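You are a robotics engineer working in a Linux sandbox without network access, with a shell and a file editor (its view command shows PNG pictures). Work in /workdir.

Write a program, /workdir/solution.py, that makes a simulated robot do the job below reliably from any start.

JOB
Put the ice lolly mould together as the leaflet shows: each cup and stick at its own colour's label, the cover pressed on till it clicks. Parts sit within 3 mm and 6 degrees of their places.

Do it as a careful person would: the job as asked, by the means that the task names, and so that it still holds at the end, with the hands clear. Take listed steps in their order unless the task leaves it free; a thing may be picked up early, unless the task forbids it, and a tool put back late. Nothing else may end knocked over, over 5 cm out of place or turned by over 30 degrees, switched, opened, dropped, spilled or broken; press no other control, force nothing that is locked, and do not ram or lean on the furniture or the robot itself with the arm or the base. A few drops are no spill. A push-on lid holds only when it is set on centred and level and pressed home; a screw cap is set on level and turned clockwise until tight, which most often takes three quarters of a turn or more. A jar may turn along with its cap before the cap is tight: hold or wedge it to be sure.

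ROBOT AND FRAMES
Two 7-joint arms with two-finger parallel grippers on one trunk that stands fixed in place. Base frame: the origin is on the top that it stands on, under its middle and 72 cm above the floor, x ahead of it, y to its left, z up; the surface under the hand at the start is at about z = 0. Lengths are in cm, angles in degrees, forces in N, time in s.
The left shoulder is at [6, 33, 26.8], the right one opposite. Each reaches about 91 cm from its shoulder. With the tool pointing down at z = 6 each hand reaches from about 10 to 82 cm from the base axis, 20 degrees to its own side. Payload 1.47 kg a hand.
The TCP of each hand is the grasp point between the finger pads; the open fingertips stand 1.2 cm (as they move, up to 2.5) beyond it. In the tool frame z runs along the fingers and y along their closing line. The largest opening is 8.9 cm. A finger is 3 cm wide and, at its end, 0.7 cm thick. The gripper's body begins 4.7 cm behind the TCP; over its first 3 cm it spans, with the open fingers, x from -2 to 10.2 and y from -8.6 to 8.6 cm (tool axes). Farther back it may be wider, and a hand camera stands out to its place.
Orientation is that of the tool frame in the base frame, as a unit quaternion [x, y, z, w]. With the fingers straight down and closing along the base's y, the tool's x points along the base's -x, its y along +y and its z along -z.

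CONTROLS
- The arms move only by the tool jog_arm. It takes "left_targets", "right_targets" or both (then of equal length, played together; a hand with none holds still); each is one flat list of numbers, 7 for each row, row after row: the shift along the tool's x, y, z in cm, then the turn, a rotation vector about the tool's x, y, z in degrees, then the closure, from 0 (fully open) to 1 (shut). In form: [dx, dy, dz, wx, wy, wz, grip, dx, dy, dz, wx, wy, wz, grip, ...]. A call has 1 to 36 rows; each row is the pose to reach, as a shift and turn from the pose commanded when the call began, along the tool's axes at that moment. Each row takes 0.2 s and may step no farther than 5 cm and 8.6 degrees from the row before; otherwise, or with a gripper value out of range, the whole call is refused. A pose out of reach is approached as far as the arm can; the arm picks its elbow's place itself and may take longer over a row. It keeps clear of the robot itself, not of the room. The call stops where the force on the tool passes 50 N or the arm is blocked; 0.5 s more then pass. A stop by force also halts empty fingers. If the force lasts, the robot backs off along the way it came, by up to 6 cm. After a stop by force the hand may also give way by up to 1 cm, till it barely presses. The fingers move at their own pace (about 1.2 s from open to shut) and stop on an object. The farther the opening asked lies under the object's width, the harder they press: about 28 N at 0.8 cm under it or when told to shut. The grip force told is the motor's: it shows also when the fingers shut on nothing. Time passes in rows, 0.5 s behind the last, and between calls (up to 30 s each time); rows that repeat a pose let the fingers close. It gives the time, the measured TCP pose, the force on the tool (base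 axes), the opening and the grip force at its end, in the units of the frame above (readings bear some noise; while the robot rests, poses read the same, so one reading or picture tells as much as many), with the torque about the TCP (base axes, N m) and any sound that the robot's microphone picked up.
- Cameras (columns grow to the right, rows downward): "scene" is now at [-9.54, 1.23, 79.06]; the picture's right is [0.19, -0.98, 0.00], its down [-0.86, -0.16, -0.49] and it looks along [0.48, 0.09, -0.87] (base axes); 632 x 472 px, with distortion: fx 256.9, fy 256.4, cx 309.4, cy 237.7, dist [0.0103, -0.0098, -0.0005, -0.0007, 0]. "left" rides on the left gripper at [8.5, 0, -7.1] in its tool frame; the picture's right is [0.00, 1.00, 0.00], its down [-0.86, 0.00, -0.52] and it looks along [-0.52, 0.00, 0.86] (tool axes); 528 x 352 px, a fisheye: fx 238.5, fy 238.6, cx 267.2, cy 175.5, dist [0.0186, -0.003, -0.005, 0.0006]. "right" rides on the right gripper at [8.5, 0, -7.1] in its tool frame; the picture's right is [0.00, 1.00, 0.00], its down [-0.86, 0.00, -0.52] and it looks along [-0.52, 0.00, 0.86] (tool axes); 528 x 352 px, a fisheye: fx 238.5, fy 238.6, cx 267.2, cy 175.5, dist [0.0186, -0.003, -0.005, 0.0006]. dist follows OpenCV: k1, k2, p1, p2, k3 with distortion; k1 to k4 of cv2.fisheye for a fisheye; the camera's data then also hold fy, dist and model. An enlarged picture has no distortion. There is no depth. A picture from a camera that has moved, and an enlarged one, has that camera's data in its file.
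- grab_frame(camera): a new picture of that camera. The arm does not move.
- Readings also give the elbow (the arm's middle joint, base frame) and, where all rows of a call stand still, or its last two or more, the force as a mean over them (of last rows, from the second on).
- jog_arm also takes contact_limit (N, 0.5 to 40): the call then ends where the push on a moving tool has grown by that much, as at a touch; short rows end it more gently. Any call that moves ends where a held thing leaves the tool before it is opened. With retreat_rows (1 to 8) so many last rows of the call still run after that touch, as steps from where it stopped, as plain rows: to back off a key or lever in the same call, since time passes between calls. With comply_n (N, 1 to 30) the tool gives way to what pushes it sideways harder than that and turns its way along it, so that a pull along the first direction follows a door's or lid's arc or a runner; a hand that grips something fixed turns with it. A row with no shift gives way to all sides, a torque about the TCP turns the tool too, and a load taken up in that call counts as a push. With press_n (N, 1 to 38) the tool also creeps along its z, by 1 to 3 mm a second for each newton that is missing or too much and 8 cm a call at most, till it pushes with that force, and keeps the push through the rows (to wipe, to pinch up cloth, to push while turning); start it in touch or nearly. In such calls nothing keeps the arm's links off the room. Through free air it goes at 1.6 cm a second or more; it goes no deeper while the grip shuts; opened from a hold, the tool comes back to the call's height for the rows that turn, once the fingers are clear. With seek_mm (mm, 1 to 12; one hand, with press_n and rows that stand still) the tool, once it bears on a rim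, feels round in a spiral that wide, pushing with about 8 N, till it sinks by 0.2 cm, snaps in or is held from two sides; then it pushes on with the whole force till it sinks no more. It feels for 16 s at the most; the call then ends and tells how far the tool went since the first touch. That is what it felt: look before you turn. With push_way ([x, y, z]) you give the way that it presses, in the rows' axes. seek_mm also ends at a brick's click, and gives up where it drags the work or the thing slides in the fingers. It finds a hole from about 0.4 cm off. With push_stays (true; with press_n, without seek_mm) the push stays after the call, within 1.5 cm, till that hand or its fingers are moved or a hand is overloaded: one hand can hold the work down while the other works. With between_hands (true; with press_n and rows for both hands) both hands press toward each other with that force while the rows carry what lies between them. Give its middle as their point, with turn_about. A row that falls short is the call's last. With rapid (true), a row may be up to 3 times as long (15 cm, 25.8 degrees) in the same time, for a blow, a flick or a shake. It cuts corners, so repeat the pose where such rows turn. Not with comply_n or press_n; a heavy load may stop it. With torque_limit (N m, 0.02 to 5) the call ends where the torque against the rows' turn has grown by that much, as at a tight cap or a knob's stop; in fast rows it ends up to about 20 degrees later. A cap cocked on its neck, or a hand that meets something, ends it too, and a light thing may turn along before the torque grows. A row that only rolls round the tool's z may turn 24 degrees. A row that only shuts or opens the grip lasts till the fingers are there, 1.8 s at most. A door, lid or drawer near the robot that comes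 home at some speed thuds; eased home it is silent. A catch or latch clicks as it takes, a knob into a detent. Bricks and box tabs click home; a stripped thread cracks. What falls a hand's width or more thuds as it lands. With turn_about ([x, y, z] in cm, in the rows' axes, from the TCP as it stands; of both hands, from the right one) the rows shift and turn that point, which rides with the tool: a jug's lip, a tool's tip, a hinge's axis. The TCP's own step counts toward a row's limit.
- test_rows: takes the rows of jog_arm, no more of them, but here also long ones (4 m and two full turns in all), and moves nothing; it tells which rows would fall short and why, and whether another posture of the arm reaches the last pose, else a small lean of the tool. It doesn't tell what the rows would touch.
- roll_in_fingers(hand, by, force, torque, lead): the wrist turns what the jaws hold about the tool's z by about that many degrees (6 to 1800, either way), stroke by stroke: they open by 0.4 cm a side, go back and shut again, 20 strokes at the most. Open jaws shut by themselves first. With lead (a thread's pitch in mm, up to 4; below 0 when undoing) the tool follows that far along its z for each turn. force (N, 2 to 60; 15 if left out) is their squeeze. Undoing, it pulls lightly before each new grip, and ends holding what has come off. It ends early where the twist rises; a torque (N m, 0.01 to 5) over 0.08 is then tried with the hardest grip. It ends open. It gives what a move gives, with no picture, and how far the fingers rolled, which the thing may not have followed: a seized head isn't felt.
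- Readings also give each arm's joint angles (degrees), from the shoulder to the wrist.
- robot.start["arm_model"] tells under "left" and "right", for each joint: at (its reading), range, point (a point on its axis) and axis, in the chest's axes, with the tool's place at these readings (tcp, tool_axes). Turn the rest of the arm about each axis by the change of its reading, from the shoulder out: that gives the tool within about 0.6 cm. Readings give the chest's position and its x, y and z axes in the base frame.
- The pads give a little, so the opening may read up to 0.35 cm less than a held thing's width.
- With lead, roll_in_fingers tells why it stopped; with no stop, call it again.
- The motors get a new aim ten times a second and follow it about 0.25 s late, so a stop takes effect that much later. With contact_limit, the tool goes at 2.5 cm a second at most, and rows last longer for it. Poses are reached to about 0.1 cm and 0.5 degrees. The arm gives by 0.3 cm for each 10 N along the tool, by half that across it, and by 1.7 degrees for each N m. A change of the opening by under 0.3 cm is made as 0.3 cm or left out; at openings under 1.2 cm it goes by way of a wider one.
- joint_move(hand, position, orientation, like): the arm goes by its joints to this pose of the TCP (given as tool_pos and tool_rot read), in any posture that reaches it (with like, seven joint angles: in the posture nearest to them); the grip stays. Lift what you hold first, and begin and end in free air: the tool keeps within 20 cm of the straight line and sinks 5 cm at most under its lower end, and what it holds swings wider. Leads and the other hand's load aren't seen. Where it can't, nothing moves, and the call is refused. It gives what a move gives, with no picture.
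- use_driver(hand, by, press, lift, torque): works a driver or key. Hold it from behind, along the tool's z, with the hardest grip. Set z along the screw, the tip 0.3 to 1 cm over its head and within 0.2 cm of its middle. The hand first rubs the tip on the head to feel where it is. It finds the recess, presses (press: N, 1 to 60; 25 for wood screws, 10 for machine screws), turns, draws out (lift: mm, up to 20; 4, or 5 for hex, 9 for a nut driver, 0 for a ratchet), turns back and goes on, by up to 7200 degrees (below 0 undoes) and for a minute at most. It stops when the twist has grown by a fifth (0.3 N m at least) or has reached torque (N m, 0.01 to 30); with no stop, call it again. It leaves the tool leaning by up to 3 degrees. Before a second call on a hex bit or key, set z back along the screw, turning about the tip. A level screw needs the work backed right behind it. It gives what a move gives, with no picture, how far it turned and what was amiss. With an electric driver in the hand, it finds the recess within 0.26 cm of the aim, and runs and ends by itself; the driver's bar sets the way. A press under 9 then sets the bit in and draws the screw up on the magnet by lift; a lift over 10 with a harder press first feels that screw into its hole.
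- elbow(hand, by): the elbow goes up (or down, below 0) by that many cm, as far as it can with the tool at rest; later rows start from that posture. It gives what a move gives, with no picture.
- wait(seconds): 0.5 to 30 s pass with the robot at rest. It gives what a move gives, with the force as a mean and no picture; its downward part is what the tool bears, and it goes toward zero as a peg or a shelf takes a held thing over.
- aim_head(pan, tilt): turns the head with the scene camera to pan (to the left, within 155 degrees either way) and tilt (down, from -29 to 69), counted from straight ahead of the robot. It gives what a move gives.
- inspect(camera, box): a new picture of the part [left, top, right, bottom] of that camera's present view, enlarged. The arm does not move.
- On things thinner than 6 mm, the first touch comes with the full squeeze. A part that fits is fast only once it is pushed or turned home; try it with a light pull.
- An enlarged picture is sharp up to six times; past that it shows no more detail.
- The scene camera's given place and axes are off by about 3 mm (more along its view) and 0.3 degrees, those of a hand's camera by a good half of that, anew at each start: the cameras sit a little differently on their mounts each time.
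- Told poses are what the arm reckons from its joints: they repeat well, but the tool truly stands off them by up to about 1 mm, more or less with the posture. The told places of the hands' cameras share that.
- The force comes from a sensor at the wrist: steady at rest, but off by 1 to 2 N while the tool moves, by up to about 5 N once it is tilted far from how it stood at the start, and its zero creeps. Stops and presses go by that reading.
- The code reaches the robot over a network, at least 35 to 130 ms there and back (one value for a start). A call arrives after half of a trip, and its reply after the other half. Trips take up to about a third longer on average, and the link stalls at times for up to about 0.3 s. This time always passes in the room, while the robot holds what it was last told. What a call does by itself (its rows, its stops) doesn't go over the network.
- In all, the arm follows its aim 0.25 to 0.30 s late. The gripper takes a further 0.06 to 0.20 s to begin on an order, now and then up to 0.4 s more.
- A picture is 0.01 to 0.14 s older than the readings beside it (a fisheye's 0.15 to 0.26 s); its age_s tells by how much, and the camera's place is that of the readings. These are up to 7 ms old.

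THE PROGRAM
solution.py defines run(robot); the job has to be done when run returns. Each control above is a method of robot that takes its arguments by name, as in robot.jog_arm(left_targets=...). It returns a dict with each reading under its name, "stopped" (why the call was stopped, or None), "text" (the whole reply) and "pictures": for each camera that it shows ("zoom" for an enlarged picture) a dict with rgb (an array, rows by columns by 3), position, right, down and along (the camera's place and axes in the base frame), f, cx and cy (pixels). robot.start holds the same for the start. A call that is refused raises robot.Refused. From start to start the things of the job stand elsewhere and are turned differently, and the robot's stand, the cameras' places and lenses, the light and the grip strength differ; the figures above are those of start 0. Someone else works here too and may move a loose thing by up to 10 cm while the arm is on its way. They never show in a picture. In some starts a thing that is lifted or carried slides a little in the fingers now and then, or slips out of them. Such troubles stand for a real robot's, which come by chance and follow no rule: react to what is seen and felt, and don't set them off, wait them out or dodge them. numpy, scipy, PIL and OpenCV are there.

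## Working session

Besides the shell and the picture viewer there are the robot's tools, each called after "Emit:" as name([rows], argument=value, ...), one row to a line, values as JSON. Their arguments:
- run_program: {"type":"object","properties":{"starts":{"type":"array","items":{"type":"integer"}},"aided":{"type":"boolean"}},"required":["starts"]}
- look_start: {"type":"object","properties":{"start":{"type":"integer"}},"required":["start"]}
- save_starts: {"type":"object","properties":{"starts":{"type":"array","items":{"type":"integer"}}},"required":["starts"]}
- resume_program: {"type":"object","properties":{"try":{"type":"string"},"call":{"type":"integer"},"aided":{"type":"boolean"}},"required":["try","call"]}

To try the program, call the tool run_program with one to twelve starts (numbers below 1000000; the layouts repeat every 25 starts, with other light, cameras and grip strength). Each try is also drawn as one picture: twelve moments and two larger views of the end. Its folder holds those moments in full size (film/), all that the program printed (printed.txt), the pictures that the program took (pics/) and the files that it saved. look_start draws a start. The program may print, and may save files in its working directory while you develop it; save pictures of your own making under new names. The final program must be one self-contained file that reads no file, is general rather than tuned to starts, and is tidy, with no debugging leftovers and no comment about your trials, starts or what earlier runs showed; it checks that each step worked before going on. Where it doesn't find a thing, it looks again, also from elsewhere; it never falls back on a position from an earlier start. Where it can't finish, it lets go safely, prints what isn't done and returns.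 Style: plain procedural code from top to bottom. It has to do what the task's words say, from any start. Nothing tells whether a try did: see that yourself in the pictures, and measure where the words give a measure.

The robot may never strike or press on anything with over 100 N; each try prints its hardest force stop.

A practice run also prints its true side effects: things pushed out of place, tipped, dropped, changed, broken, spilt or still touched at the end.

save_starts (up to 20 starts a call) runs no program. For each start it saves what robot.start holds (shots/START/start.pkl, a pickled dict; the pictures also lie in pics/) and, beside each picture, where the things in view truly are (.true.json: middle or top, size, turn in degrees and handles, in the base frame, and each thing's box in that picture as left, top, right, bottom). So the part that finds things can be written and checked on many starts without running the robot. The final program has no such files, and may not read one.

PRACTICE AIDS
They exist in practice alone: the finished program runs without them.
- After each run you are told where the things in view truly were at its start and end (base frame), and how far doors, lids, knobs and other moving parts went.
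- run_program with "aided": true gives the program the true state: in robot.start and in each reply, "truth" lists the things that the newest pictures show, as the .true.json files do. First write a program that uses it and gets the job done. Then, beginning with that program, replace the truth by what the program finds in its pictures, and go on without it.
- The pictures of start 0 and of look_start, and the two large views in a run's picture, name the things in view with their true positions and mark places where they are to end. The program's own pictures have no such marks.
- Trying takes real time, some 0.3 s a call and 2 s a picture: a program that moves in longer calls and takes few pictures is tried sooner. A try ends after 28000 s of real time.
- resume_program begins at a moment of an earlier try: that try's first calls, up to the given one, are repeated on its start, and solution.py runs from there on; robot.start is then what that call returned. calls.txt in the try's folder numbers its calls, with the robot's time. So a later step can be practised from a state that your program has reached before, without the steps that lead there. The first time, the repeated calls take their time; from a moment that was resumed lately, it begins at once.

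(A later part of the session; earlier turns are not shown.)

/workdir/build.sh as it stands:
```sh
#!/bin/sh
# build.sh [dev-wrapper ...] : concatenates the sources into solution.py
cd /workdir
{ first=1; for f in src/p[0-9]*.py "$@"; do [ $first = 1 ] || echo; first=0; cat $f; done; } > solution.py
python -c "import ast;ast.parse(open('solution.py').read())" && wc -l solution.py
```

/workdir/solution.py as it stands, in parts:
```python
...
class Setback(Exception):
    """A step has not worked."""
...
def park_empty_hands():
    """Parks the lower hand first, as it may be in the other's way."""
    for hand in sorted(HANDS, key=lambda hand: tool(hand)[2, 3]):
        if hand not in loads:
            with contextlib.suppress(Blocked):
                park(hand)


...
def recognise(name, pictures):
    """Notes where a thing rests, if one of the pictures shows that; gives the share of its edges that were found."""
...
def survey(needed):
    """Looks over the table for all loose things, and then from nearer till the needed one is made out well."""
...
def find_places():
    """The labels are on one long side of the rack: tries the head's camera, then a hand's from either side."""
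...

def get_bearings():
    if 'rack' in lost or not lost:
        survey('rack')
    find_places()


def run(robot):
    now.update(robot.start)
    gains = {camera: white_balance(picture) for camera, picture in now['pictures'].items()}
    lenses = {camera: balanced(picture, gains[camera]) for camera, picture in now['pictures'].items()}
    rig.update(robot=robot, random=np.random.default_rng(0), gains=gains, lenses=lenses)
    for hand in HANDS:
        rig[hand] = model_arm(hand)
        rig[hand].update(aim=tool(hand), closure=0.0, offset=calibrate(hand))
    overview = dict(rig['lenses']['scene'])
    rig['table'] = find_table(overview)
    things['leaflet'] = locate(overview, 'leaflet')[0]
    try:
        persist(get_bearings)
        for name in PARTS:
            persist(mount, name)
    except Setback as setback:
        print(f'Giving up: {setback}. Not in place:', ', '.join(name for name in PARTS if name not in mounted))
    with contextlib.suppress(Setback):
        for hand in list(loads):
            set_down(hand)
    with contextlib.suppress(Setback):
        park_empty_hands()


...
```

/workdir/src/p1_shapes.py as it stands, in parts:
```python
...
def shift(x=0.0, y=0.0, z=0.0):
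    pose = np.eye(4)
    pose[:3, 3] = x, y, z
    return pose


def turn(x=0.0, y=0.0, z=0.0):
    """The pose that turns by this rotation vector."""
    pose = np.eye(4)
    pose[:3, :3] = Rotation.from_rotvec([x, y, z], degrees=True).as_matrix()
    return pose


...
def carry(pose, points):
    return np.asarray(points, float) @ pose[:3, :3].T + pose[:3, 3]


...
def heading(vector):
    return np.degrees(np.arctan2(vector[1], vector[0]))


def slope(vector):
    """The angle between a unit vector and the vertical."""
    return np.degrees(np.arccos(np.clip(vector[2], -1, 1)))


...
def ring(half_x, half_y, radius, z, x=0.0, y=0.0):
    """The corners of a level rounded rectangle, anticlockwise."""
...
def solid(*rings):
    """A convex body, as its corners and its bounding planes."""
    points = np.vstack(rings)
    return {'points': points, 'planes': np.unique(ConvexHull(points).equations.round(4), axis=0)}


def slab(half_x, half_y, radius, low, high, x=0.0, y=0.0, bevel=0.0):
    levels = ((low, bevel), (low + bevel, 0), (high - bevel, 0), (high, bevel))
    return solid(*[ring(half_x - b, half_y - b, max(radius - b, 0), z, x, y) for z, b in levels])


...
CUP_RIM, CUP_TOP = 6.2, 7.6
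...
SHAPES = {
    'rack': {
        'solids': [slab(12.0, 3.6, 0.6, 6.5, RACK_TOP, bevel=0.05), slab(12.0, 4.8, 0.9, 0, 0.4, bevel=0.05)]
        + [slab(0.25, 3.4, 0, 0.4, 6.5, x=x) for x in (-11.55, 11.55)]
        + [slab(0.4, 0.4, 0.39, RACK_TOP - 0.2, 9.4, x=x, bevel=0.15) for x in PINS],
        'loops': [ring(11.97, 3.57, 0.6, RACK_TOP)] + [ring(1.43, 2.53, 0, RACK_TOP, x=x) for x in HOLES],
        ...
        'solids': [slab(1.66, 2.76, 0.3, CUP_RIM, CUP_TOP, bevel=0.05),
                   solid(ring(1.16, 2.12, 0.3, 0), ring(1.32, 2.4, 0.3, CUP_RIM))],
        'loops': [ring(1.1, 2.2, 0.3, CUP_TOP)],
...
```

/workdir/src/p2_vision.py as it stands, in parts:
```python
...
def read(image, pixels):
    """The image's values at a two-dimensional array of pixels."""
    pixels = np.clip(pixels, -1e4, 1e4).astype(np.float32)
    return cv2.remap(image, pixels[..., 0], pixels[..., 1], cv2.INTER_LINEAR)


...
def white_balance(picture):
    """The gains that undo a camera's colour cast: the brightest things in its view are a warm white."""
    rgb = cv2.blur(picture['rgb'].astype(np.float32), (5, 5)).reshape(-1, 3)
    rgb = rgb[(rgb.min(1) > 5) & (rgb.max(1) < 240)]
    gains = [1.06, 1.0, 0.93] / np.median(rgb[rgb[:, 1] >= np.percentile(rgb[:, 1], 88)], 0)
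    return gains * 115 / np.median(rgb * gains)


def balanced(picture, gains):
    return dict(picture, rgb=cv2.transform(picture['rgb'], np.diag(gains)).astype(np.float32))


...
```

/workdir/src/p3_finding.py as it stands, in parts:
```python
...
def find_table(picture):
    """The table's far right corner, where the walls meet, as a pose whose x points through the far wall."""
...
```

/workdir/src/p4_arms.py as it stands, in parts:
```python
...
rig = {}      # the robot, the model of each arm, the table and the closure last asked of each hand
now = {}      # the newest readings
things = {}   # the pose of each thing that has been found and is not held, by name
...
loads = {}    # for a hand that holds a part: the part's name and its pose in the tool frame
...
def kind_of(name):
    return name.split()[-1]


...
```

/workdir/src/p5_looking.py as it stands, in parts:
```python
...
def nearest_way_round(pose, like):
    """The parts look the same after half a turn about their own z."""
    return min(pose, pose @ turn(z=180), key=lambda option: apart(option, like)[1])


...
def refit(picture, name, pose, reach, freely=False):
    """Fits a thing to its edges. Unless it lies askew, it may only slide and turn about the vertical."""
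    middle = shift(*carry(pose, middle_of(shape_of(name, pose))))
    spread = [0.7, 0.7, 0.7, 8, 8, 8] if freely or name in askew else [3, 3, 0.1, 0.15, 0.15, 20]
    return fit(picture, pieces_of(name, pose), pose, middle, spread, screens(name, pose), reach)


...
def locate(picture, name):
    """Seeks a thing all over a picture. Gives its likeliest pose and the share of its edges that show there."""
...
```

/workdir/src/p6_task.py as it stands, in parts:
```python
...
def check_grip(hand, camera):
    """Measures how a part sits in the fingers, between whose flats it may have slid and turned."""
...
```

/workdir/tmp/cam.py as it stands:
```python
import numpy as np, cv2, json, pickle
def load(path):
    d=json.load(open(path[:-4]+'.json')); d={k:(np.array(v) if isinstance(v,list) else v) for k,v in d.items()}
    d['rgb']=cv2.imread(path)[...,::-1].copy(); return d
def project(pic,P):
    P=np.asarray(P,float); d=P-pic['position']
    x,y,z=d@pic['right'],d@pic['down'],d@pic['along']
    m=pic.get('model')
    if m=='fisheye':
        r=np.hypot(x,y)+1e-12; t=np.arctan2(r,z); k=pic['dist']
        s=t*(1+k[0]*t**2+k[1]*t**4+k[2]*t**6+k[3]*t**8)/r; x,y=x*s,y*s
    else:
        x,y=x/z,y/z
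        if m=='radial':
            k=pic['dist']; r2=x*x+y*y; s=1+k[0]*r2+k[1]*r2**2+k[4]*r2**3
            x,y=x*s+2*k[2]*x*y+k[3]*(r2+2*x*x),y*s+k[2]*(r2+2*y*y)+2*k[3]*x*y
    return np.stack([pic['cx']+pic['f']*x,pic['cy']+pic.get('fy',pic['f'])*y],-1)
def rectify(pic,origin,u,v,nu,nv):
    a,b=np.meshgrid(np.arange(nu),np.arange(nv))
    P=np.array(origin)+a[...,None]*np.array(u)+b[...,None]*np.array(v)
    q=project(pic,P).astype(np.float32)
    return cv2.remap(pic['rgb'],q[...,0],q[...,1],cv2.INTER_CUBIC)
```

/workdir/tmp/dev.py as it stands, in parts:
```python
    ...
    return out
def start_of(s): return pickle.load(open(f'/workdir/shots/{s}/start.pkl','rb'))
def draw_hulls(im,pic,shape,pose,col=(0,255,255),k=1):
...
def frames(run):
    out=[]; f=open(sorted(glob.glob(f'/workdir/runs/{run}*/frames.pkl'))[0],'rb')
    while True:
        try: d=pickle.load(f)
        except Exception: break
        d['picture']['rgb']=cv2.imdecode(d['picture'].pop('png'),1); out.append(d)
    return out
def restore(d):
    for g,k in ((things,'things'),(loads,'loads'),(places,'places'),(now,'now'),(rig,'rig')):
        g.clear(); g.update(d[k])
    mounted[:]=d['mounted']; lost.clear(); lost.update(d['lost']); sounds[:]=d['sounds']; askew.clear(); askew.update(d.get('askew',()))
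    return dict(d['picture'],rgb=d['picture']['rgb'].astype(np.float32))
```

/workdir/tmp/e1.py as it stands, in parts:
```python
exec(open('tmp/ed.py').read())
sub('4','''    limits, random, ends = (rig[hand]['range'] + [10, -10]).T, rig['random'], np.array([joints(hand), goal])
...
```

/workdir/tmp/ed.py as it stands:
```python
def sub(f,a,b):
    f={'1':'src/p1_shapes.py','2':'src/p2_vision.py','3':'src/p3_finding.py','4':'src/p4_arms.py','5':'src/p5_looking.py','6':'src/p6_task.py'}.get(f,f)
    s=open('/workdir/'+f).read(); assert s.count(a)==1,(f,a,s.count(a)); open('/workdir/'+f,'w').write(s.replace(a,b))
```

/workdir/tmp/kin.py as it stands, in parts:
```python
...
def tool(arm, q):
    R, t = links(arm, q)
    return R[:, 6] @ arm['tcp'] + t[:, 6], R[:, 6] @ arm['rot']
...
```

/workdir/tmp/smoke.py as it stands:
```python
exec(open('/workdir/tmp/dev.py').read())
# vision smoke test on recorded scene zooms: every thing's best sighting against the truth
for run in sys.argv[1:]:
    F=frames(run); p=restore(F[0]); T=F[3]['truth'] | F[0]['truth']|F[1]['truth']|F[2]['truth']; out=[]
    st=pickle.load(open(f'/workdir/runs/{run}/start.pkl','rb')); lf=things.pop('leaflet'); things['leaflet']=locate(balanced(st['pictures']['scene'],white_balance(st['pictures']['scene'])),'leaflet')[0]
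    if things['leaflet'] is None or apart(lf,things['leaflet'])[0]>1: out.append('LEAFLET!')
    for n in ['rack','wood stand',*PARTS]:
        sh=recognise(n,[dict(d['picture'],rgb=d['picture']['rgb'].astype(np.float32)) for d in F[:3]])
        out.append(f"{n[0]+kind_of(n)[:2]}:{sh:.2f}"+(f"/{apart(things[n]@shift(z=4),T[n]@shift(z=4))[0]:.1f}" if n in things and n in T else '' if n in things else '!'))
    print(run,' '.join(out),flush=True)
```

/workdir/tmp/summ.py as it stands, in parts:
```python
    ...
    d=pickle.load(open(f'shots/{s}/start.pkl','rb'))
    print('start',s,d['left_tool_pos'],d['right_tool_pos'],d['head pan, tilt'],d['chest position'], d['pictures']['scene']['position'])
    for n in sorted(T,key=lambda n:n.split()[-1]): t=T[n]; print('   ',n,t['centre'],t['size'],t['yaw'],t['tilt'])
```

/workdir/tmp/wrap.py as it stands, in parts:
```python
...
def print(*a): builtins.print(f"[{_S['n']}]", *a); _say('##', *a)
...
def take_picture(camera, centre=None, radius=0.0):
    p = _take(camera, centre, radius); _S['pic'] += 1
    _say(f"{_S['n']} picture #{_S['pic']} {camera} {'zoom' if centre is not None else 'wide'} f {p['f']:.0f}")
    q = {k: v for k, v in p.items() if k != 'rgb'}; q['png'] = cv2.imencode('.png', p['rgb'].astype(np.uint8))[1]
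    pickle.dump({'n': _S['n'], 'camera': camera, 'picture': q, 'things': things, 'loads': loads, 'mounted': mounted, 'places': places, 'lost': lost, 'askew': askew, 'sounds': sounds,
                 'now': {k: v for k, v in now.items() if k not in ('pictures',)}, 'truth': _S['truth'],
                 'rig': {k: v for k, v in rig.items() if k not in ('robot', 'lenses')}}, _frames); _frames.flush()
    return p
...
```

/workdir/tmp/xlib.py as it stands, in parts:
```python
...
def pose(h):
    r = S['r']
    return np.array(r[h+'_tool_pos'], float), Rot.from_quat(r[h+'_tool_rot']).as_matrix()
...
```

```bash
cd /workdir && n=$(grep -n 'fingers met' runs/029_start318/log.txt | head -1 | cut -d: -f1); sed -n "$((n-22)),$((n+40))p" runs/029_start318/log.txt | cut -c1-230; echo ======; n=$(grep -n 'short of' runs/029_start304/log.txt | head -1 | cut -d: -f1); sed -n "$((n-18)),$((n+18))p" runs/029_start304/log.txt | cut -c1-230
```

```text
128 t213 jog_arm left (41.00 7.87 9.36 yaw 90.0 tilt 179.6) w 5.48 F [0.6, -0.4, 2.0] q [32, 5, 3, 135, -1, 40, 126] guarded  
129 t215 jog_arm left (40.99 7.86 9.23 yaw 90.0 tilt 179.2) w 7.44 F [0.3, 0.1, 0.5] q [33, 5, 3, 135, -1, 40, 127]   
130 t216 jog_arm left (41.01 7.86 16.20 yaw 90.0 tilt 179.2) w 7.44 F [0.3, -0.1, 0.3] q [32, -2, 4, 131, 0, 52, 126]   
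--- check_place left orange cup
131 picture #41 left zoom f 327
      refit rack (40.87 14.73 -0.03 yaw -90.0 tilt 0.1) share 0.83 moved 0.09 0.0 err -0.13 0.03 -0.03 ang 0.1 truetilt 0
      fit orange (40.89 7.94 0.67 yaw -90.1 tilt 0.5) share 0.99 step [-0.12  0.02 -0.11] [ 0.   0.5 -0.1] err -0.22 0.01 -0.13 ang 0.5 truetilt 0
--- mount cover
--- pick_up cover
132 t221 joint_move left (19.02 11.87 16.42 yaw -49.3 tilt 179.8) w 7.44 F [0.1, 0.1, 0.5] q [54, -44, 4, 164, 3, 60, 6] dq 1  
133 t222 jog_arm left (19.04 11.86 16.43 yaw -49.2 tilt 179.7) w 7.44 F [-0.1, 0.1, 0.4] q [54, -44, 4, 164, 3, 60, 6]   
134 picture #42 left wide f 238
      locate cover (19.12 12.00 -0.01 yaw -49.4 tilt 0.0) share 0.87 err -0.08 0.20 -0.01 ang 0.4 truetilt 0 0.6s
      locate rack (40.98 14.92 -0.08 yaw -90.1 tilt 0.1) share 0.71 err -0.02 0.22 -0.08 ang 0.1 truetilt 0 1.4s
135 t225 jog_arm left (19.13 12.08 13.01 yaw -49.2 tilt 179.7) w 7.44 F [0.2, 0.3, 0.3] q [54, -40, 5, 168, 4, 52, 6]   
136 t228 jog_arm left (19.13 12.06 7.43 yaw -49.2 tilt 179.9) w 7.44 F [0.5, 0.0, 0.6] q [54, -29, 6, 172, 4, 36, 6] guarded  
137 picture #43 left zoom f 289
      refit cover (19.15 11.99 0.00 yaw -49.4 tilt 0.0) share 0.97 moved 0.03 0.0 err -0.05 0.19 0.00 ang 0.4 truetilt 0
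      refit cover (19.15 11.99 0.00 yaw -49.4 tilt 0.0) share 0.97 moved 0.03 0.0 err -0.05 0.19 0.00 ang 0.4 truetilt 0
138 t230 jog_arm left (19.14 12.04 7.46 yaw -49.2 tilt 179.7) w 7.44 F [0.3, 0.0, 0.6] q [54, -29, 6, 172, 4, 36, 6]   
139 t232 jog_arm left (19.14 12.08 3.49 yaw -49.1 tilt 179.7) w 7.44 F [0.2, 0.1, 0.5] q [53, -18, 6, 174, 4, 24, 6] guarded stopped in row 10 (left hand): the force on the tool changed by as muc 
140 t233 jog_arm left (19.18 12.02 7.62 yaw -49.2 tilt 179.7) w 7.44 F [0.3, 0.0, 0.6] q [53, -29, 6, 172, 5, 37, 6]  off [ 0.05 -0.07  0.13] [-0.1  0.  -0. ]  
## Trying again: the fingers met something on their way to the cover.
141 t235 jog_arm left (19.24 11.91 16.36 yaw -49.1 tilt 179.7) w 7.44 F [0.2, 0.1, 0.4] q [53, -43, 5, 164, 4, 59, 5]  off [ 0.06 -0.11  0.11] [ 0.1 -0.   0. ]  
--- mount cover
--- survey cover
142 t237 joint_move left (32.44 15.09 40.70 yaw -26.2 tilt 170.4) w 7.44 F [0.2, 0.2, 0.5] q [28, -37, 3, 122, 3, 85, 5] dq 0  
143 t238 joint_move left (32.47 29.21 61.66 yaw -1.1 tilt 160.7) w 7.44 F [0.1, -0.3, 0.8] q [4, -30, 2, 81, 1, 110, 5] dq 0  
144 t240 joint_move left (18.67 37.59 72.91 yaw 26.0 tilt 151.0) w 7.44 F [0.0, 0.0, 0.9] q [-19, -24, 0, 39, 0, 135, 6] dq 1  
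145 picture #44 scene zoom f 682
146 picture #45 scene zoom f 660
147 picture #46 scene zoom f 710
      locate rack (41.25 15.56 -0.09 yaw -89.3 tilt 0.1) share 0.92 err 0.25 0.86 -0.09 ang 0.7 truetilt 0 2.3s
      locate rack (41.26 15.59 -0.08 yaw -89.5 tilt 0.1) share 0.90 err 0.26 0.89 -0.08 ang 0.5 truetilt 0 5.6s
      locate rack (41.21 15.56 0.00 yaw -89.5 tilt 0.0) share 0.89 err 0.21 0.86 0.00 ang 0.5 truetilt 0 7.1s
      locate wood stand (41.27 -10.65 -0.00 yaw -82.4 tilt 0.0) share 0.85  0.7s
      locate wood stand (41.27 -10.65 0.00 yaw -82.4 tilt 0.0) share 0.87  0.8s
      locate wood stand (41.26 -10.66 -0.00 yaw -82.6 tilt 0.0) share 1.00  0.4s
      locate cover (40.86 14.06 6.91 yaw -94.9 tilt 0.1) share 0.57 err 24.16 -2.14 6.91 ang 46.9 truetilt 0 0.4s
      locate cover (16.65 16.88 0.01 yaw -48.0 tilt 0.0) share 0.93 err -0.05 0.68 0.01 ang 0.0 truetilt 0 2.3s
      locate cover (16.65 16.86 0.01 yaw -48.0 tilt 0.0) share 0.90 err -0.05 0.66 0.01 ang 0.0 truetilt 0 1.5s
      locate yellow stick (41.00 -8.20 0.57 yaw 97.8 tilt 0.0) share 1.00 err 0.40 0.60 -0.03 ang 0.8 truetilt 0 0.4s
      locate yellow stick (41.01 -8.18 0.58 yaw 98.7 tilt 0.0) share 1.00 err 0.41 0.62 -0.02 ang 1.7 truetilt 0 0.4s
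      locate yellow stick (52.18 5.98 0.60 yaw 74.8 tilt 0.0) share 0.53 err 11.58 14.78 -0.00 ang 22.2 truetilt 0 0.3s
      locate purple stick (42.26 -18.13 0.60 yaw 97.1 tilt 0.0) share 1.00 err 0.36 0.67 -0.00 ang 0.1 truetilt 0 0.2s
      locate purple stick (42.25 -18.12 0.60 yaw 97.2 tilt 0.0) share 1.00 err 0.35 0.68 -0.00 ang 0.2 truetilt 0 0.2s
      locate green stick (40.19 -3.21 0.61 yaw 96.5 tilt 0.0) share 0.98 err 0.19 0.69 0.01 ang 0.5 truetilt 0 0.2s
      locate green stick (40.20 -3.19 0.61 yaw 96.7 tilt 0.0) share 1.00 err 0.20 0.71 0.01 ang 0.3 truetilt 0 0.2s
148 t251 joint_move right (38.83 -36.11 70.80 yaw 71.6 tilt 146.1) w 8.88 F [0.6, -0.1, 0.3] q [-11, -18, 4, 59, 0, 105, -77] dq 3  
149 t253 joint_move right (54.83 -30.45 62.40 yaw 99.9 tilt 140.2) w 8.88 F [0.9, -0.2, 0.0] q [-9, -14, 9, 81, 4, 72, -101] dq 3  
150 t255 joint_move right (46.67 -3.31 43.69 yaw 139.8 tilt 159.9) w 8.88 F [0.8, 0.0, -0.2] q [26, -9, 9, 99, 3, 70, -106] dq 1 off [-0.15  0.05  0.  ] [ 0.  -0.1  0.1]  
151 t257 joint_move right (21.45 9.43 26.02 yaw 180.0 tilt 179.9) w 8.88 F [0.6, 0.1, -0.2] q [65, -5, 5, 117, 0, 68, -110] dq 1  
152 picture #47 right wide f 238
      locate cover (16.81 16.17 -0.02 yaw -48.4 tilt 0.0) share 0.94 err 0.11 -0.03 -0.02 ang 0.4 truetilt 0 0.6s
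      ASKEW cover views 2 (12.91 17.19 11.91 yaw -67.3 tilt 139.3) share 0.35 err -3.79 0.99 11.91 ang 141.1 truetilt 0 0.4s
--- pick_up cover
153 t261 joint_move left (18.64 28.32 72.87 yaw -13.9 tilt 150.8) w 7.44 F [0.5, 0.1, 0.8] q [19, -24, 0, 41, 1, 135, 5] dq 1  
154 t264 joint_move right (19.55 13.10 21.41 yaw 65.8 tilt 179.9) w 8.88 F [0.7, 0.0, -0.3] q [63, 3, 10, 116, 0, 61, 8] dq 6  
155 t268 joint_move right (16.86 16.18 16.47 yaw -48.5 tilt 179.9) w 8.88 F [0.7, 0.0, -0.2] q [76, 10, 2, 115, 0, 55, 126] dq 1  
156 t269 jog_arm right (16.86 16.18 16.46 yaw -48.5 tilt 179.9) w 7.6 F [0.7, 0.1, -0.1] q [76, 10, 2, 115, 0, 55, 126]   
157 picture #48 right wide f 238
      locate cover (16.57 16.47 -0.04 yaw -48.5 tilt 0.0) share 0.82 err -0.13 0.27 -0.04 ang 0.5 truetilt 0 0.6s
158 t270 jog_arm right (16.67 16.48 13.04 yaw -48.4 tilt 179.9) w 7.6 F [0.6, -0.1, -0.3] q [76, 14, 2, 117, -1, 50, 127]   
======
96 t179 jog_arm left (25.12 31.63 8.85 yaw -26.2 tilt 159.9) w 7.44 F [0.5, -0.4, 1.1] q [10, -26, 0, 165, -6, 60, -12] guarded  
97 t181 jog_arm left (25.12 31.63 8.86 yaw -26.2 tilt 160.0) w 5.48 F [0.3, -0.3, 1.3] q [10, -26, 0, 165, -6, 60, -12]   
98 t183 jog_arm left (25.12 31.66 23.56 yaw -26.2 tilt 160.0) w 5.48 F [0.4, -0.5, 0.6] q [10, -40, 0, 148, -5, 91, -15]   
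--- put_in left
99 t186 joint_move left (28.93 17.85 23.51 yaw -80.2 tilt 159.8) w 5.48 F [0.0, 0.0, 0.6] q [30, -26, 12, 139, -8, 82, -38] dq 1  
--- check_grip left left
100 picture #30 left zoom f 718
      fit orange (28.86 18.48 14.61 yaw 99.7 tilt 0.4) share 0.94 step [ 0.06 -0.01  0.1 ] [ 0.1 -0.2 -0.1] err -0.04 0.05 -0.09 ang 0.5 truetilt 0
      fit orange (28.87 18.47 14.62 yaw 99.7 tilt 0.5) share 0.94 step [-0.01  0.    0.01] [-0.  -0.1  0. ] err -0.04 0.04 -0.08 ang 0.6 truetilt 0
101 picture #31 left wide f 238
      locate rack (37.47 19.73 0.05 yaw -80.1 tilt 0.1) share 0.94 err -0.03 -0.17 0.05 ang 0.1 truetilt 0 2.0s
102 t189 jog_arm left (36.40 25.97 23.42 yaw -80.2 tilt 160.3) w 5.48 F [-0.1, -0.2, 0.7] q [22, -23, 2, 138, -16, 77, -51]   
103 t192 jog_arm left (36.33 25.90 17.86 yaw -80.2 tilt 160.4) w 5.48 F [-0.2, 0.0, 0.4] q [22, -19, 2, 144, -17, 67, -48] guarded  
104 picture #32 left zoom f 432
      refit rack (37.53 19.71 0.08 yaw -80.2 tilt 0.1) share 0.74 moved 0.07 0.1 err 0.03 -0.19 0.08 ang 0.2 truetilt 0
      refit rack (37.53 19.71 0.08 yaw -80.2 tilt 0.1) share 0.74 moved 0.07 0.1 err 0.03 -0.19 0.08 ang 0.2 truetilt 0
105 t194 jog_arm left (36.43 25.92 17.88 yaw -80.2 tilt 160.4) w 5.48 F [-0.1, 0.1, 0.4] q [22, -19, 2, 144, -17, 67, -48]   
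106 t196 jog_arm left (36.46 25.95 15.69 yaw -80.2 tilt 160.3) w 5.48 F [0.0, -0.2, 0.5] q [22, -17, 2, 146, -18, 63, -47] guarded stopped in row 10 (left hand): the force on the tool changed by as muc 
## Trying again: the orange cup stopped 5.9 cm short of its place.
107 t198 jog_arm left (36.34 25.88 23.27 yaw -80.2 tilt 160.4) w 5.48 F [0.4, 0.1, 0.4] q [22, -22, 2, 138, -16, 76, -51]  off [-0.12 -0.07 -0.08] [-0.1  0.1  0. ]  
--- mount orange cup
--- put_in left
108 t199 joint_move left (28.73 17.56 23.46 yaw -79.9 tilt 160.1) w 5.48 F [0.0, 0.4, 0.9] q [23, -27, 19, 140, -5, 82, -40] dq 1  
--- check_grip left left
109 picture #33 left zoom f 715
      fit orange (28.71 18.08 14.48 yaw 99.9 tilt 0.2) share 0.91 step [-0.06 -0.05 -0.09] [-0.2  0.  -0. ] err -0.00 0.07 -0.02 ang 0.2 truetilt 0
      fit orange (28.71 18.08 14.48 yaw 99.8 tilt 0.3) share 0.93 step [ 0. -0. -0.] [-0.1 -0.  -0.2] err -0.00 0.07 -0.02 ang 0.4 truetilt 0
110 picture #34 left wide f 238
      locate rack (37.50 19.62 0.02 yaw -80.2 tilt 0.1) share 0.94 err 0.00 -0.18 0.02 ang 0.2 truetilt 0 2.2s
111 t202 jog_arm left (36.36 25.89 23.48 yaw -80.0 tilt 160.2) w 5.48 F [0.1, -0.3, 0.8] q [15, -23, 8, 138, -14, 76, -53]   
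112 t206 jog_arm left (36.35 25.85 18.01 yaw -80.0 tilt 160.2) w 5.48 F [0.1, -0.2, 0.5] q [15, -19, 9, 144, -15, 67, -50] guarded  
113 picture #35 left zoom f 429
      refit rack (37.56 19.64 0.08 yaw -80.2 tilt 0.1) share 0.77 moved 0.08 0.0 err 0.06 -0.16 0.08 ang 0.3 truetilt 0
      refit rack (37.56 19.64 0.08 yaw -80.2 tilt 0.1) share 0.77 moved 0.08 0.0 err 0.06 -0.16 0.08 ang 0.3 truetilt 0
114 t207 jog_arm left (36.46 25.90 17.97 yaw -79.9 tilt 160.2) w 5.48 F [0.0, -0.1, 0.6] q [15, -19, 9, 144, -15, 67, -50]   
115 t213 jog_arm left (36.42 25.91 9.67 yaw -80.0 tilt 160.2) w 5.48 F [0.0, 0.2, 0.8] q [14, -9, 9, 150, -19, 52, -43] guarded  
116 t215 jog_arm left (36.42 25.91 9.66 yaw -80.0 tilt 160.2) w 7.44 F [0.0, 0.2, 1.1] q [14, -9, 9, 150, -19, 52, -43]   
```

```bash
cd /workdir && cat > tmp/st2.py <<'E'
import glob,re,numpy as np,collections,sys
R=collections.defaultdict(list)
for f in sorted(glob.glob(sys.argv[1]+'*/log.txt')):
    L=open(f).read().splitlines(); name=None; st=None
    for l in L:
        if l.startswith('--- mount'): name=l.split()[-1]
        if l.startswith('--- put_in'): st={}
        if st is None: continue
        g=re.search(r'(jog_arm|joint_move) \w+ \(([-\d.]+) ([-\d.]+) ([-\d.]+) yaw ([-\d.]+) tilt ([-\d.]+)',l)
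        if g: st['yaw']=float(g[5]); st['tilt']=float(g[6])
        e=re.search(r'err ([-\d.]+) ([-\d.]+) ([-\d.]+)',l)
        if l.startswith('--- check_place') or l.startswith('--- press') or l.startswith('##'):
            if 'part' in st and 'rack' in st:
                a=np.radians(st['yaw']); M=np.array([[np.cos(a),np.sin(a),0],[-np.sin(a),np.cos(a),0],[0,0,1]])
                p,r=M@st['part'],M@st['rack']
                if np.abs(r).max()<1: R[name,round(st['tilt']/20)*20].append(np.r_[p,r,r-p])
            st=None; continue
        if e and l.strip().startswith('fit'): st['part']=np.array(list(map(float,e.groups())))
        if e and l.strip().startswith('refit rack'): st['rack']=np.array(list(map(float,e.groups())))
np.set_printoptions(precision=2,suppress=True,linewidth=200)
for k,v in sorted(R.items()):
    v=np.array(v); print(k,len(v),'part',v[:,:3].mean(0),'rack',v[:,3:6].mean(0),'rack-part',v[:,6:].mean(0),'sd',v[:,6:].std(0))
E
python tmp/st2.py runs/029; python tmp/st2.py runs/028;  python tmp/st2.py runs/023; grep -h -A1 -B1 'guarded' runs/02*/log.txt | grep -E ' w 2\.[3-9]' | awk '{for(i=1;i<=NF;i++) if($i=="w") print $(i+1)}' | sort -n | uniq -c
```

```text
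('cover', 180) 13 part [ 0.    0.02 -0.17] rack [-0.07 -0.04 -0.04] rack-part [-0.07 -0.07  0.14] sd [0.17 0.16 0.38]
('cup', 160) 3 part [-0.13  0.02 -0.05] rack [0.09 0.03 0.05] rack-part [0.22 0.01 0.1 ] sd [0.03 0.02 0.05]
('cup', 180) 46 part [-0.03  0.   -0.09] rack [-0.01 -0.04  0.02] rack-part [ 0.02 -0.04  0.11] sd [0.39 0.1  0.14]
('stick', 180) 48 part [-0.05 -0.03 -0.  ] rack [-0.08 -0.03 -0.02] rack-part [-0.03 -0.   -0.02] sd [0.06 0.06 0.04]
('cover', 160) 6 part [-0.1  -0.02  0.02] rack [ 0.21 -0.12  0.14] rack-part [ 0.31 -0.09  0.12] sd [0.29 0.26 0.06]
('cover', 180) 9 part [-0.   -0.08  0.  ] rack [-0.01 -0.1   0.02] rack-part [-0.01 -0.02  0.01] sd [0.06 0.1  0.04]
('cup', 160) 3 part [-0.14 -0.03 -0.06] rack [-0.04  0.01  0.05] rack-part [0.1  0.04 0.11] sd [0.02 0.05 0.02]
('cup', 180) 46 part [-0.04  0.01 -0.12] rack [-0.01  0.    0.02] rack-part [ 0.03 -0.    0.14] sd [0.36 0.07 0.27]
('stick', 160) 1 part [-0.17 -0.01  0.05] rack [-0.23 -0.05  0.01] rack-part [-0.05 -0.03 -0.04] sd [0. 0. 0.]
('stick', 180) 47 part [-0.02  0.02 -0.01] rack [-0.06  0.02 -0.03] rack-part [-0.03 -0.   -0.01] sd [0.07 0.06 0.05]
('cover', 160) 3 part [-0.   -0.16  0.1 ] rack [0.15 0.02 0.11] rack-part [0.15 0.18 0.01] sd [0.31 0.08 0.04]
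('cover', 180) 10 part [0.05 0.02 0.03] rack [ 0.03 -0.02  0.01] rack-part [-0.02 -0.03 -0.01] sd [0.03 0.05 0.07]
('cup', 160) 2 part [-0.18 -0.07 -0.01] rack [-0.03 -0.04  0.07] rack-part [0.15 0.03 0.09] sd [0.05 0.03 0.04]
('cup', 180) 46 part [-0.07 -0.03 -0.06] rack [-0.01 -0.02  0.06] rack-part [0.06 0.   0.12] sd [0.29 0.06 0.15]
('stick', 160) 1 part [ 0.09 -0.06  0.06] rack [ 0.09 -0.05  0.02] rack-part [-0.    0.01 -0.04] sd [0. 0. 0.]
('stick', 180) 47 part [-0.   -0.    0.02] rack [-0.01  0.    0.  ] rack-part [-0.    0.   -0.01] sd [0.08 0.05 0.11]
      4 2.32
      5 2.39
      4 2.45
      3 2.47
     32 2.48
      7 2.49
      3 2.51
     11 2.52
      3 2.55
      3 2.56
      1 2.88
      8 2.95
     16 2.96
     20 2.97
    117 2.99
```

```bash
cd /workdir && sed -i "s/v\[:,:3\].mean(0)/np.median(v[:,:3],0)/; s/v\[:,3:6\].mean(0)/np.median(v[:,3:6],0)/; s/v\[:,6:\].mean(0)/np.median(v[:,6:],0)/; s/v\[:,6:\].std(0)/np.diff(np.percentile(v[:,6:],[16,84],axis=0),axis=0)[0]\/2/" tmp/st2.py; python tmp/st2.py 'runs/02[389]'; cat > tmp/st3.py <<'E'
exec(open('tmp/dev.py').read())
import collections
R=collections.defaultdict(list); np.set_printoptions(precision=2,suppress=True,linewidth=200)
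for run in sorted(glob.glob('runs/02[89]_*')):
    f=open(run+'/frames.pkl','rb'); F=[]
    while True:
        try: d=pickle.load(f)
        except Exception: break
        d['picture'].pop('png'); F.append(d)
    for a,b in zip(F,F[1:]):
        if len(a['loads'])==1 and not b['loads'] and b['camera'] in a['loads'] and a['camera']==b['camera'] and 'rack' in a['truth'] and 'rack' in b['truth']:
            h=a['camera']; name,held=a['loads'][h]
            if name not in b['truth'] or name=='cover': continue
            now.clear(); now.update(b['now']); T=tool(h); yaw=turn(z=heading(T[:3,0]))[:3,:3]
            mv=(b['truth']['rack']-a['truth']['rack'])[:3,3]@yaw
            seat=nearest_way_round(b['truth']['rack'],b['things']['rack'])@b['places'][name]
            off=(b['truth'][name]-seat)[:3,3]@yaw
            if np.abs(mv).max()<1 and np.abs(off).max()<1: R[kind_of(name),round(slope(T[:3,2])/20)*20].append(np.r_[mv[:2],off[:2]])
for k,v in sorted(R.items()):
    v=np.array(v); print(k,len(v),'rack moved',v[:,:2].mean(0),v[:,:2].std(0),'part off seat',v[:,2:].mean(0),v[:,2:].std(0))
E
OMP_NUM_THREADS=1 python tmp/st3.py
```

```text
('cover', 160) 9 part [-0.03 -0.13  0.03] rack [ 0.13 -0.04  0.13] rack-part [0.15 0.14 0.07] sd [0.29 0.26 0.07]
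('cover', 180) 32 part [ 0.01 -0.01  0.01] rack [-0.03 -0.04  0.01] rack-part [-0.02 -0.03 -0.01] sd [0.08 0.08 0.08]
('cup', 160) 8 part [-0.14 -0.01 -0.04] rack [-0.03  0.04  0.06] rack-part [0.14 0.02 0.1 ] sd [0.07 0.04 0.04]
('cup', 180) 138 part [-0.13 -0.   -0.06] rack [-0.01 -0.03  0.03] rack-part [ 0.09 -0.01  0.09] sd [0.07 0.06 0.05]
('stick', 160) 2 part [-0.04 -0.04  0.06] rack [-0.07 -0.05  0.01] rack-part [-0.03 -0.01 -0.04] sd [0.02 0.02 0.  ]
('stick', 180) 142 part [-0.05 -0.02  0.01] rack [-0.06 -0.01 -0.02] rack-part [-0.02  0.   -0.01] sd [0.06 0.06 0.05]
('cup', 160) 5 rack moved [0.04 0.01] [0.05 0.04] part off seat [ 0.08 -0.02] [0.04 0.02]
('cup', 180) 91 rack moved [0.05 0.01] [0.05 0.04] part off seat [ 0.05 -0.02] [0.05 0.07]
('stick', 160) 1 rack moved [0. 0.] [0. 0.] part off seat [-0.05 -0.04] [0. 0.]
('stick', 180) 95 rack moved [-0.  0.] [0.02 0.01] part off seat [-0.01  0.01] [0.06 0.06]
```

```bash
cd /workdir && export OMP_NUM_THREADS=1; cat > tmp/ev32.py <<'E'
exec(open('tmp/dev.py').read())
np.set_printoptions(precision=3,suppress=True,linewidth=200)
D=[];P=[]
for run in sorted(glob.glob('runs/029_*')):
    F=frames(run[5:])
    for a,b,c in zip(F,F[1:],F[2:]):
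        if len(a['loads'])==1 and a['camera'] in a['loads'] and kind_of(a['loads'][a['camera']][0])=='cup' and a['picture']['f']>600 and b['picture'].get('model')=='fisheye':
            name=a['loads'][a['camera']][0]
            if name in a['truth'] and slope(a['truth'][name][:3,2])<0.1 and name in a['truth'] and c['loads']: D.append((a,c))
    del F
print(len(D))
def cup(hx,hy,ix,iy,bx=1.16,by=2.12,tx=1.32,ty=2.4): SHAPES['cup']=dict(SHAPES['cup'],solids=[slab(hx,hy,0.3,CUP_RIM,CUP_TOP,bevel=0.05),solid(ring(bx,by,0.3,0),ring(tx,ty,0.3,CUP_RIM))],loops=[ring(ix,iy,0.3,CUP_TOP)])
racks=[]
for a,c in D:
    p=restore(c); h=a['camera']; yaw=turn(z=heading(tool(h)[:3,0]))[:3,:3]
    r,s=refit(p,'rack',things['rack'],0.5); racks.append((r-c['truth']['rack'])[:3,3]@yaw)
racks=np.array(racks); print('rack',np.median(racks,0))
for v in [(1.66,2.76,1.1,2.2),(1.65,2.75,1.1,2.2),(1.65,2.74,1.1,2.2),(1.63,2.73,1.1,2.2),(1.65,2.75,1.1,2.18),(1.65,2.75,1.08,2.16),(1.65,2.75,1.13,2.2),(1.69,2.75,1.1,2.2),(1.65,2.75,1.1,2.2,1.12,2.1,1.3,2.38)]:
    cup(*v); out=[]
    for a,c in D:
        p=restore(a); h=a['camera']; name=loads[h][0]; close_up=lambda *x:p
        sh=[]; f0=fit
        def fit(*x,**k):
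            r=f0(*x,**k); sh.append(r[1]); return r
        try: check_grip(h,h)
        except Setback: pass
        fit=f0
        est=tool(h)@loads[h][1]; t=a['truth'][name]; yaw=turn(z=heading(tool(h)[:3,0]))[:3,:3]
        out.append(np.r_[(est-t)[:3,3]@yaw,((est-t)@shift(z=7))[:3,3]@yaw,max(sh)])
    out=np.array(out); rel=racks-out[:,:3]
    print(v,'foot',np.median(out[:,:3],0),'top',np.median(out[:,3:6],0),'rack-foot',np.median(rel,0),np.diff(np.percentile(rel,[16,84],axis=0),axis=0)[0]/2,'share',out[:,6].mean().round(3),flush=True)
E
python tmp/ev32.py
```

```text
45
rack [ 0.013 -0.035  0.018]
(1.66, 2.76, 1.1, 2.2) foot [-0.129 -0.006 -0.063] top [-0.099  0.003 -0.063] rack-foot [ 0.121 -0.017  0.085] [0.062 0.044 0.042] share 0.94
(1.65, 2.75, 1.1, 2.2) foot [-0.126 -0.004 -0.049] top [-0.084  0.001 -0.049] rack-foot [ 0.108 -0.013  0.069] [0.063 0.043 0.039] share 0.925
(1.65, 2.74, 1.1, 2.2) foot [-0.126  0.001 -0.043] top [-0.081  0.001 -0.043] rack-foot [ 0.107 -0.012  0.068] [0.063 0.041 0.039] share 0.912
(1.63, 2.73, 1.1, 2.2) foot [-0.118  0.002 -0.026] top [-0.077  0.001 -0.026] rack-foot [ 0.102 -0.014  0.045] [0.061 0.044 0.037] share 0.889
(1.65, 2.75, 1.1, 2.18) foot [-0.128 -0.003 -0.045] top [-0.085 -0.001 -0.045] rack-foot [ 0.115 -0.018  0.069] [0.063 0.042 0.037] share 0.901
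(1.65, 2.75, 1.08, 2.16) foot [-0.122  0.003 -0.022] top [-0.053  0.004 -0.022] rack-foot [ 0.107 -0.015  0.043] [0.06  0.044 0.038] share 0.91
(1.65, 2.75, 1.13, 2.2) foot [-0.138  0.001 -0.079] top [-0.149 -0.012 -0.079] rack-foot [ 0.127 -0.016  0.11 ] [0.062 0.038 0.035] share 0.879
(1.69, 2.75, 1.1, 2.2) foot [-0.142 -0.001 -0.076] top [-0.127 -0.007 -0.076] rack-foot [ 0.124 -0.017  0.111] [0.061 0.042 0.036] share 0.953
(1.65, 2.75, 1.1, 2.2, 1.12, 2.1, 1.3, 2.38) foot [-0.062 -0.005 -0.016] top [-0.059  0.005 -0.016] rack-foot [ 0.058 -0.021  0.041] [0.06  0.042 0.039] share 0.94
```

```bash
cd /workdir && export OMP_NUM_THREADS=1; python - <<'E'
s=open('tmp/ev32.py').read()
s=s.replace("def cup(hx,hy,ix,iy,bx=1.16,by=2.12,tx=1.32,ty=2.4):","def cup(hx,hy,ix,iy,bx=1.16,by=2.12,tx=1.32,ty=2.4,b=0):").replace("solid(ring(bx,by,0.3,0),ring(tx,ty,0.3,CUP_RIM))","solid(ring(bx-b,by-b,0.3-b,0),ring(bx,by,0.3,b),ring(tx,ty,0.3,CUP_RIM))")
i=s.index('for v in ['); j=s.index('\n',i)
s=s[:i]+"for v in [(1.66,2.76,1.1,2.2,1.12,2.1),(1.66,2.76,1.1,2.2,1.08,2.08),(1.66,2.76,1.1,2.2,1.05,2.05),(1.66,2.76,1.1,2.2,1.08,2.12),(1.66,2.76,1.1,2.2,1.16,2.12,1.32,2.4,.15),(1.66,2.76,1.1,2.2,1.16,2.12,1.32,2.4,.25),(1.66,2.76,1.1,2.2,1.08,2.08,1.3,2.4),(1.67,2.76,1.09,2.2,1.08,2.08,1.3,2.4)]:"+s[j:]
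open('tmp/ev33.py','w').write(s)
E
python tmp/ev33.py
```

```text
45
rack [ 0.013 -0.035  0.018]
(1.66, 2.76, 1.1, 2.2, 1.12, 2.1) foot [-0.078 -0.006 -0.04 ] top [-0.078  0.004 -0.04 ] rack-foot [ 0.071 -0.022  0.059] [0.058 0.044 0.04 ] share 0.956
(1.66, 2.76, 1.1, 2.2, 1.08, 2.08) foot [-0.03  -0.013 -0.017] top [-0.063  0.006 -0.018] rack-foot [ 0.023 -0.018  0.046] [0.059 0.045 0.037] share 0.958
(1.66, 2.76, 1.1, 2.2, 1.05, 2.05) foot [ 0.007 -0.001 -0.002] top [-0.046  0.007 -0.002] rack-foot [-0.017 -0.012  0.033] [0.058 0.05  0.035] share 0.944
(1.66, 2.76, 1.1, 2.2, 1.08, 2.12) foot [-0.043 -0.003 -0.024] top [-0.065  0.005 -0.025] rack-foot [ 0.027 -0.014  0.05 ] [0.06  0.043 0.038] share 0.956
(1.66, 2.76, 1.1, 2.2, 1.16, 2.12, 1.32, 2.4, 0.15) foot [-0.058 -0.007 -0.031] top [-0.071  0.006 -0.031] rack-foot [ 0.04  -0.012  0.057] [0.059 0.045 0.038] share 0.95
(1.66, 2.76, 1.1, 2.2, 1.16, 2.12, 1.32, 2.4, 0.25) foot [-0.007 -0.017 -0.014] top [-0.053  0.008 -0.014] rack-foot [-0.007 -0.007  0.039] [0.059 0.043 0.036] share 0.927
(1.66, 2.76, 1.1, 2.2, 1.08, 2.08, 1.3, 2.4) foot [-0.028 -0.013 -0.015] top [-0.06   0.006 -0.015] rack-foot [ 0.02  -0.016  0.044] [0.06  0.044 0.037] share 0.958
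(1.67, 2.76, 1.09, 2.2, 1.08, 2.08, 1.3, 2.4) foot [-0.031 -0.013 -0.019] top [-0.055  0.005 -0.019] rack-foot [ 0.025 -0.015  0.047] [0.059 0.043 0.035] share 0.958
```

```bash
cd /workdir && export OMP_NUM_THREADS=1; python - <<'E'
exec(open('tmp/ed.py').read())
sub('1',"solid(ring(1.16, 2.12, 0.3, 0), ring(1.32, 2.4, 0.3, CUP_RIM))","solid(ring(1.08, 2.08, 0.3, 0), ring(1.32, 2.4, 0.3, CUP_RIM))")
E
cat > tmp/ev34.py <<'E'
exec(open('tmp/dev.py').read())
out=[]
fs=sorted(glob.glob('runs/02[389]_*/start.pkl'))+sorted(glob.glob('runs/01[5-9]_*/start.pkl'))+sorted(glob.glob('shots/*/start.pkl'))
for f in fs:
    st=pickle.load(open(f,'rb')); now.clear(); now.update(st); things.clear()
    p=balanced(st['pictures']['scene'],white_balance(st['pictures']['scene']))
    rig['table']=find_table(p); pose,share=locate(p,'leaflet')
    if 'truth' in st: t=[t for t in st['truth'] if t['name']=='leaflet']
    else: t=[t for t in json.load(open(f.replace('start.pkl','pics/000_scene.true.json')))['things'] if t['name']=='leaflet']
    e=np.linalg.norm(carry(pose,[0,0,13])[:2]-t[0]['centre'][:2]) if pose is not None and t else -1
    a=(heading(pose[:3,0])-t[0]['yaw']+180)%360-180 if pose is not None and t else -1
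    out.append((round(share,2),round(e,1),round(a,1),f))
print(len(out)); print(*sorted(out)[:8],sep='\n'); print(*sorted(out,key=lambda o:-o[1])[:4],sep='\n'); print(*sorted(out,key=lambda o:-abs(o[2]))[:4],sep='\n'); print(np.median([o[:3] for o in out],0))
E
python tmp/ev34.py
```

```text
191
(0.58, np.float64(0.1), np.float64(0.7), 'runs/023_start181/start.pkl')
(0.58, np.float64(0.1), np.float64(0.7), 'shots/181/start.pkl')
(0.65, np.float64(0.9), np.float64(0.9), 'runs/029_start303/start.pkl')
(0.71, np.float64(0.8), np.float64(0.7), 'runs/028_start316/start.pkl')
(0.71, np.float64(0.9), np.float64(-0.6), 'runs/023_start163/start.pkl')
(0.71, np.float64(0.9), np.float64(-0.6), 'shots/163/start.pkl')
(0.71, np.float64(1.1), np.float64(1.6), 'shots/101/start.pkl')
(0.73, np.float64(0.3), np.float64(1.8), 'shots/110/start.pkl')
(0.73, np.float64(2.9), np.float64(-3.8), 'runs/023_start104/start.pkl')
(0.73, np.float64(2.9), np.float64(-3.8), 'shots/104/start.pkl')
(0.84, np.float64(1.7), np.float64(-1.5), 'runs/023_start139/start.pkl')
(0.84, np.float64(1.7), np.float64(-1.5), 'shots/139/start.pkl')
(0.73, np.float64(2.9), np.float64(-3.8), 'runs/023_start104/start.pkl')
(0.73, np.float64(2.9), np.float64(-3.8), 'shots/104/start.pkl')
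(0.8, np.float64(0.2), np.float64(3.4), 'runs/015_start2/start.pkl')
(0.8, np.float64(0.2), np.float64(3.4), 'shots/2/start.pkl')
[0.94 0.5  0.1 ]
```

```bash
cd /workdir && export OMP_NUM_THREADS=1; python - <<'E'
exec(open('tmp/ed.py').read())
sub('6',"""def get_bearings():
    if 'rack' in lost or not lost:
        survey('rack')
    find_places()
""","""def get_bearings():
    \"\"\"With the arms out of the way, finds the leaflet, the loose things and the labels.\"\"\"
    park_empty_hands()
    recognise('leaflet', [take_picture('scene')])
    if 'leaflet' not in things:
        raise Setback('the leaflet is nowhere to be seen')
    survey('rack')
    find_places()
""")
sub('6',"    things['leaflet'] = locate(overview, 'leaflet')[0]\n","    recognise('leaflet', [overview])\n")
E
python tmp/smoke.py 029_start303 029_start317; cp -r src src_030; ./build.sh tmp/wrap.py; awk 'length>124' solution.py | head
```

```text
029_start303 rra:0.90/0.6 wst:0.65 ycu:1.00/1.0 pcu:0.99/0.7 gcu:0.96/0.6 ocu:1.00/1.0 cco:0.83/0.4 yst:1.00/0.7 pst:1.00/0.5 gst:1.00/0.5 ost:0.98/0.6
029_start317 rra:0.92/0.6 wst:0.88 ycu:0.91/0.7 pcu:1.00/0.6 gcu:1.00/0.8 ocu:1.00/0.7 cco:0.88/0.6 yst:1.00/0.6 pst:0.88/0.7 gst:0.98/0.7 ost:0.91/0.5
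1838 solution.py
    return {'loops': [], 'solids': finger_shape(opening)['solids'] + arms + [solid(ring(2.3, 5, 0, -4.7), ring(3.7, 4, 0, -15))]}
def _d(p): return 'None' if p is None else f'({p[0,3]:.2f} {p[1,3]:.2f} {p[2,3]:.2f} yaw {heading(p[:3,0]):.1f} tilt {slope(p[:3,2]):.1f})'
    e = (pose @ shift(z=4.2))[:3, 3] - (t @ shift(z=4.2))[:3, 3] if kind_of(name) in ('cup', 'stick') else pose[:3, 3] - t[:3, 3]
    return f'err {e[0]:.2f} {e[1]:.2f} {e[2]:.2f} ang {apart(nearest_way_round(pose, t), t)[1]:.1f} truetilt {slope(t[:3,2]):.0f}'
        h = arguments.get('hand'); _say(_S['n'], 'REFUSED', control, h, h and joints(h).round().astype(int).tolist(), '->', np.round(arguments.get('like', [])).astype(int).tolist(), np.round(arguments.get('position', []), 1), str(e)[20:80]); raise
    hand = arguments.get('hand') or ('left' if 'left_targets' in arguments else 'right' if 'right_targets' in arguments else None)
        if apart(tool(hand), c)[0] > 0.15 or apart(tool(hand), c)[1] > 0.8: extra += f" off {(tool(hand) - c)[:3, 3].round(2)} {turn_of(tool(hand) @ inverse(c)).round(1)}"
        _say(f"{_S['n']} t{now['time_s']:.0f} {control} {hand} {_d(tool(hand))} w {width(hand)} F {now[hand + '_wrist_force']} q {joints(hand).round().astype(int).tolist()} {extra}",
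    pickle.dump({'n': _S['n'], 'camera': camera, 'picture': q, 'things': things, 'loads': loads, 'mounted': mounted, 'places': places, 'lost': lost, 'askew': askew, 'sounds': sounds,
    if share > 0.3 or name == _S.get('name'): _say(f'      locate {name} {_d(pose)} share {share:.2f} {_err(name, pose)} {time.time() - t0:.1f}s')
```

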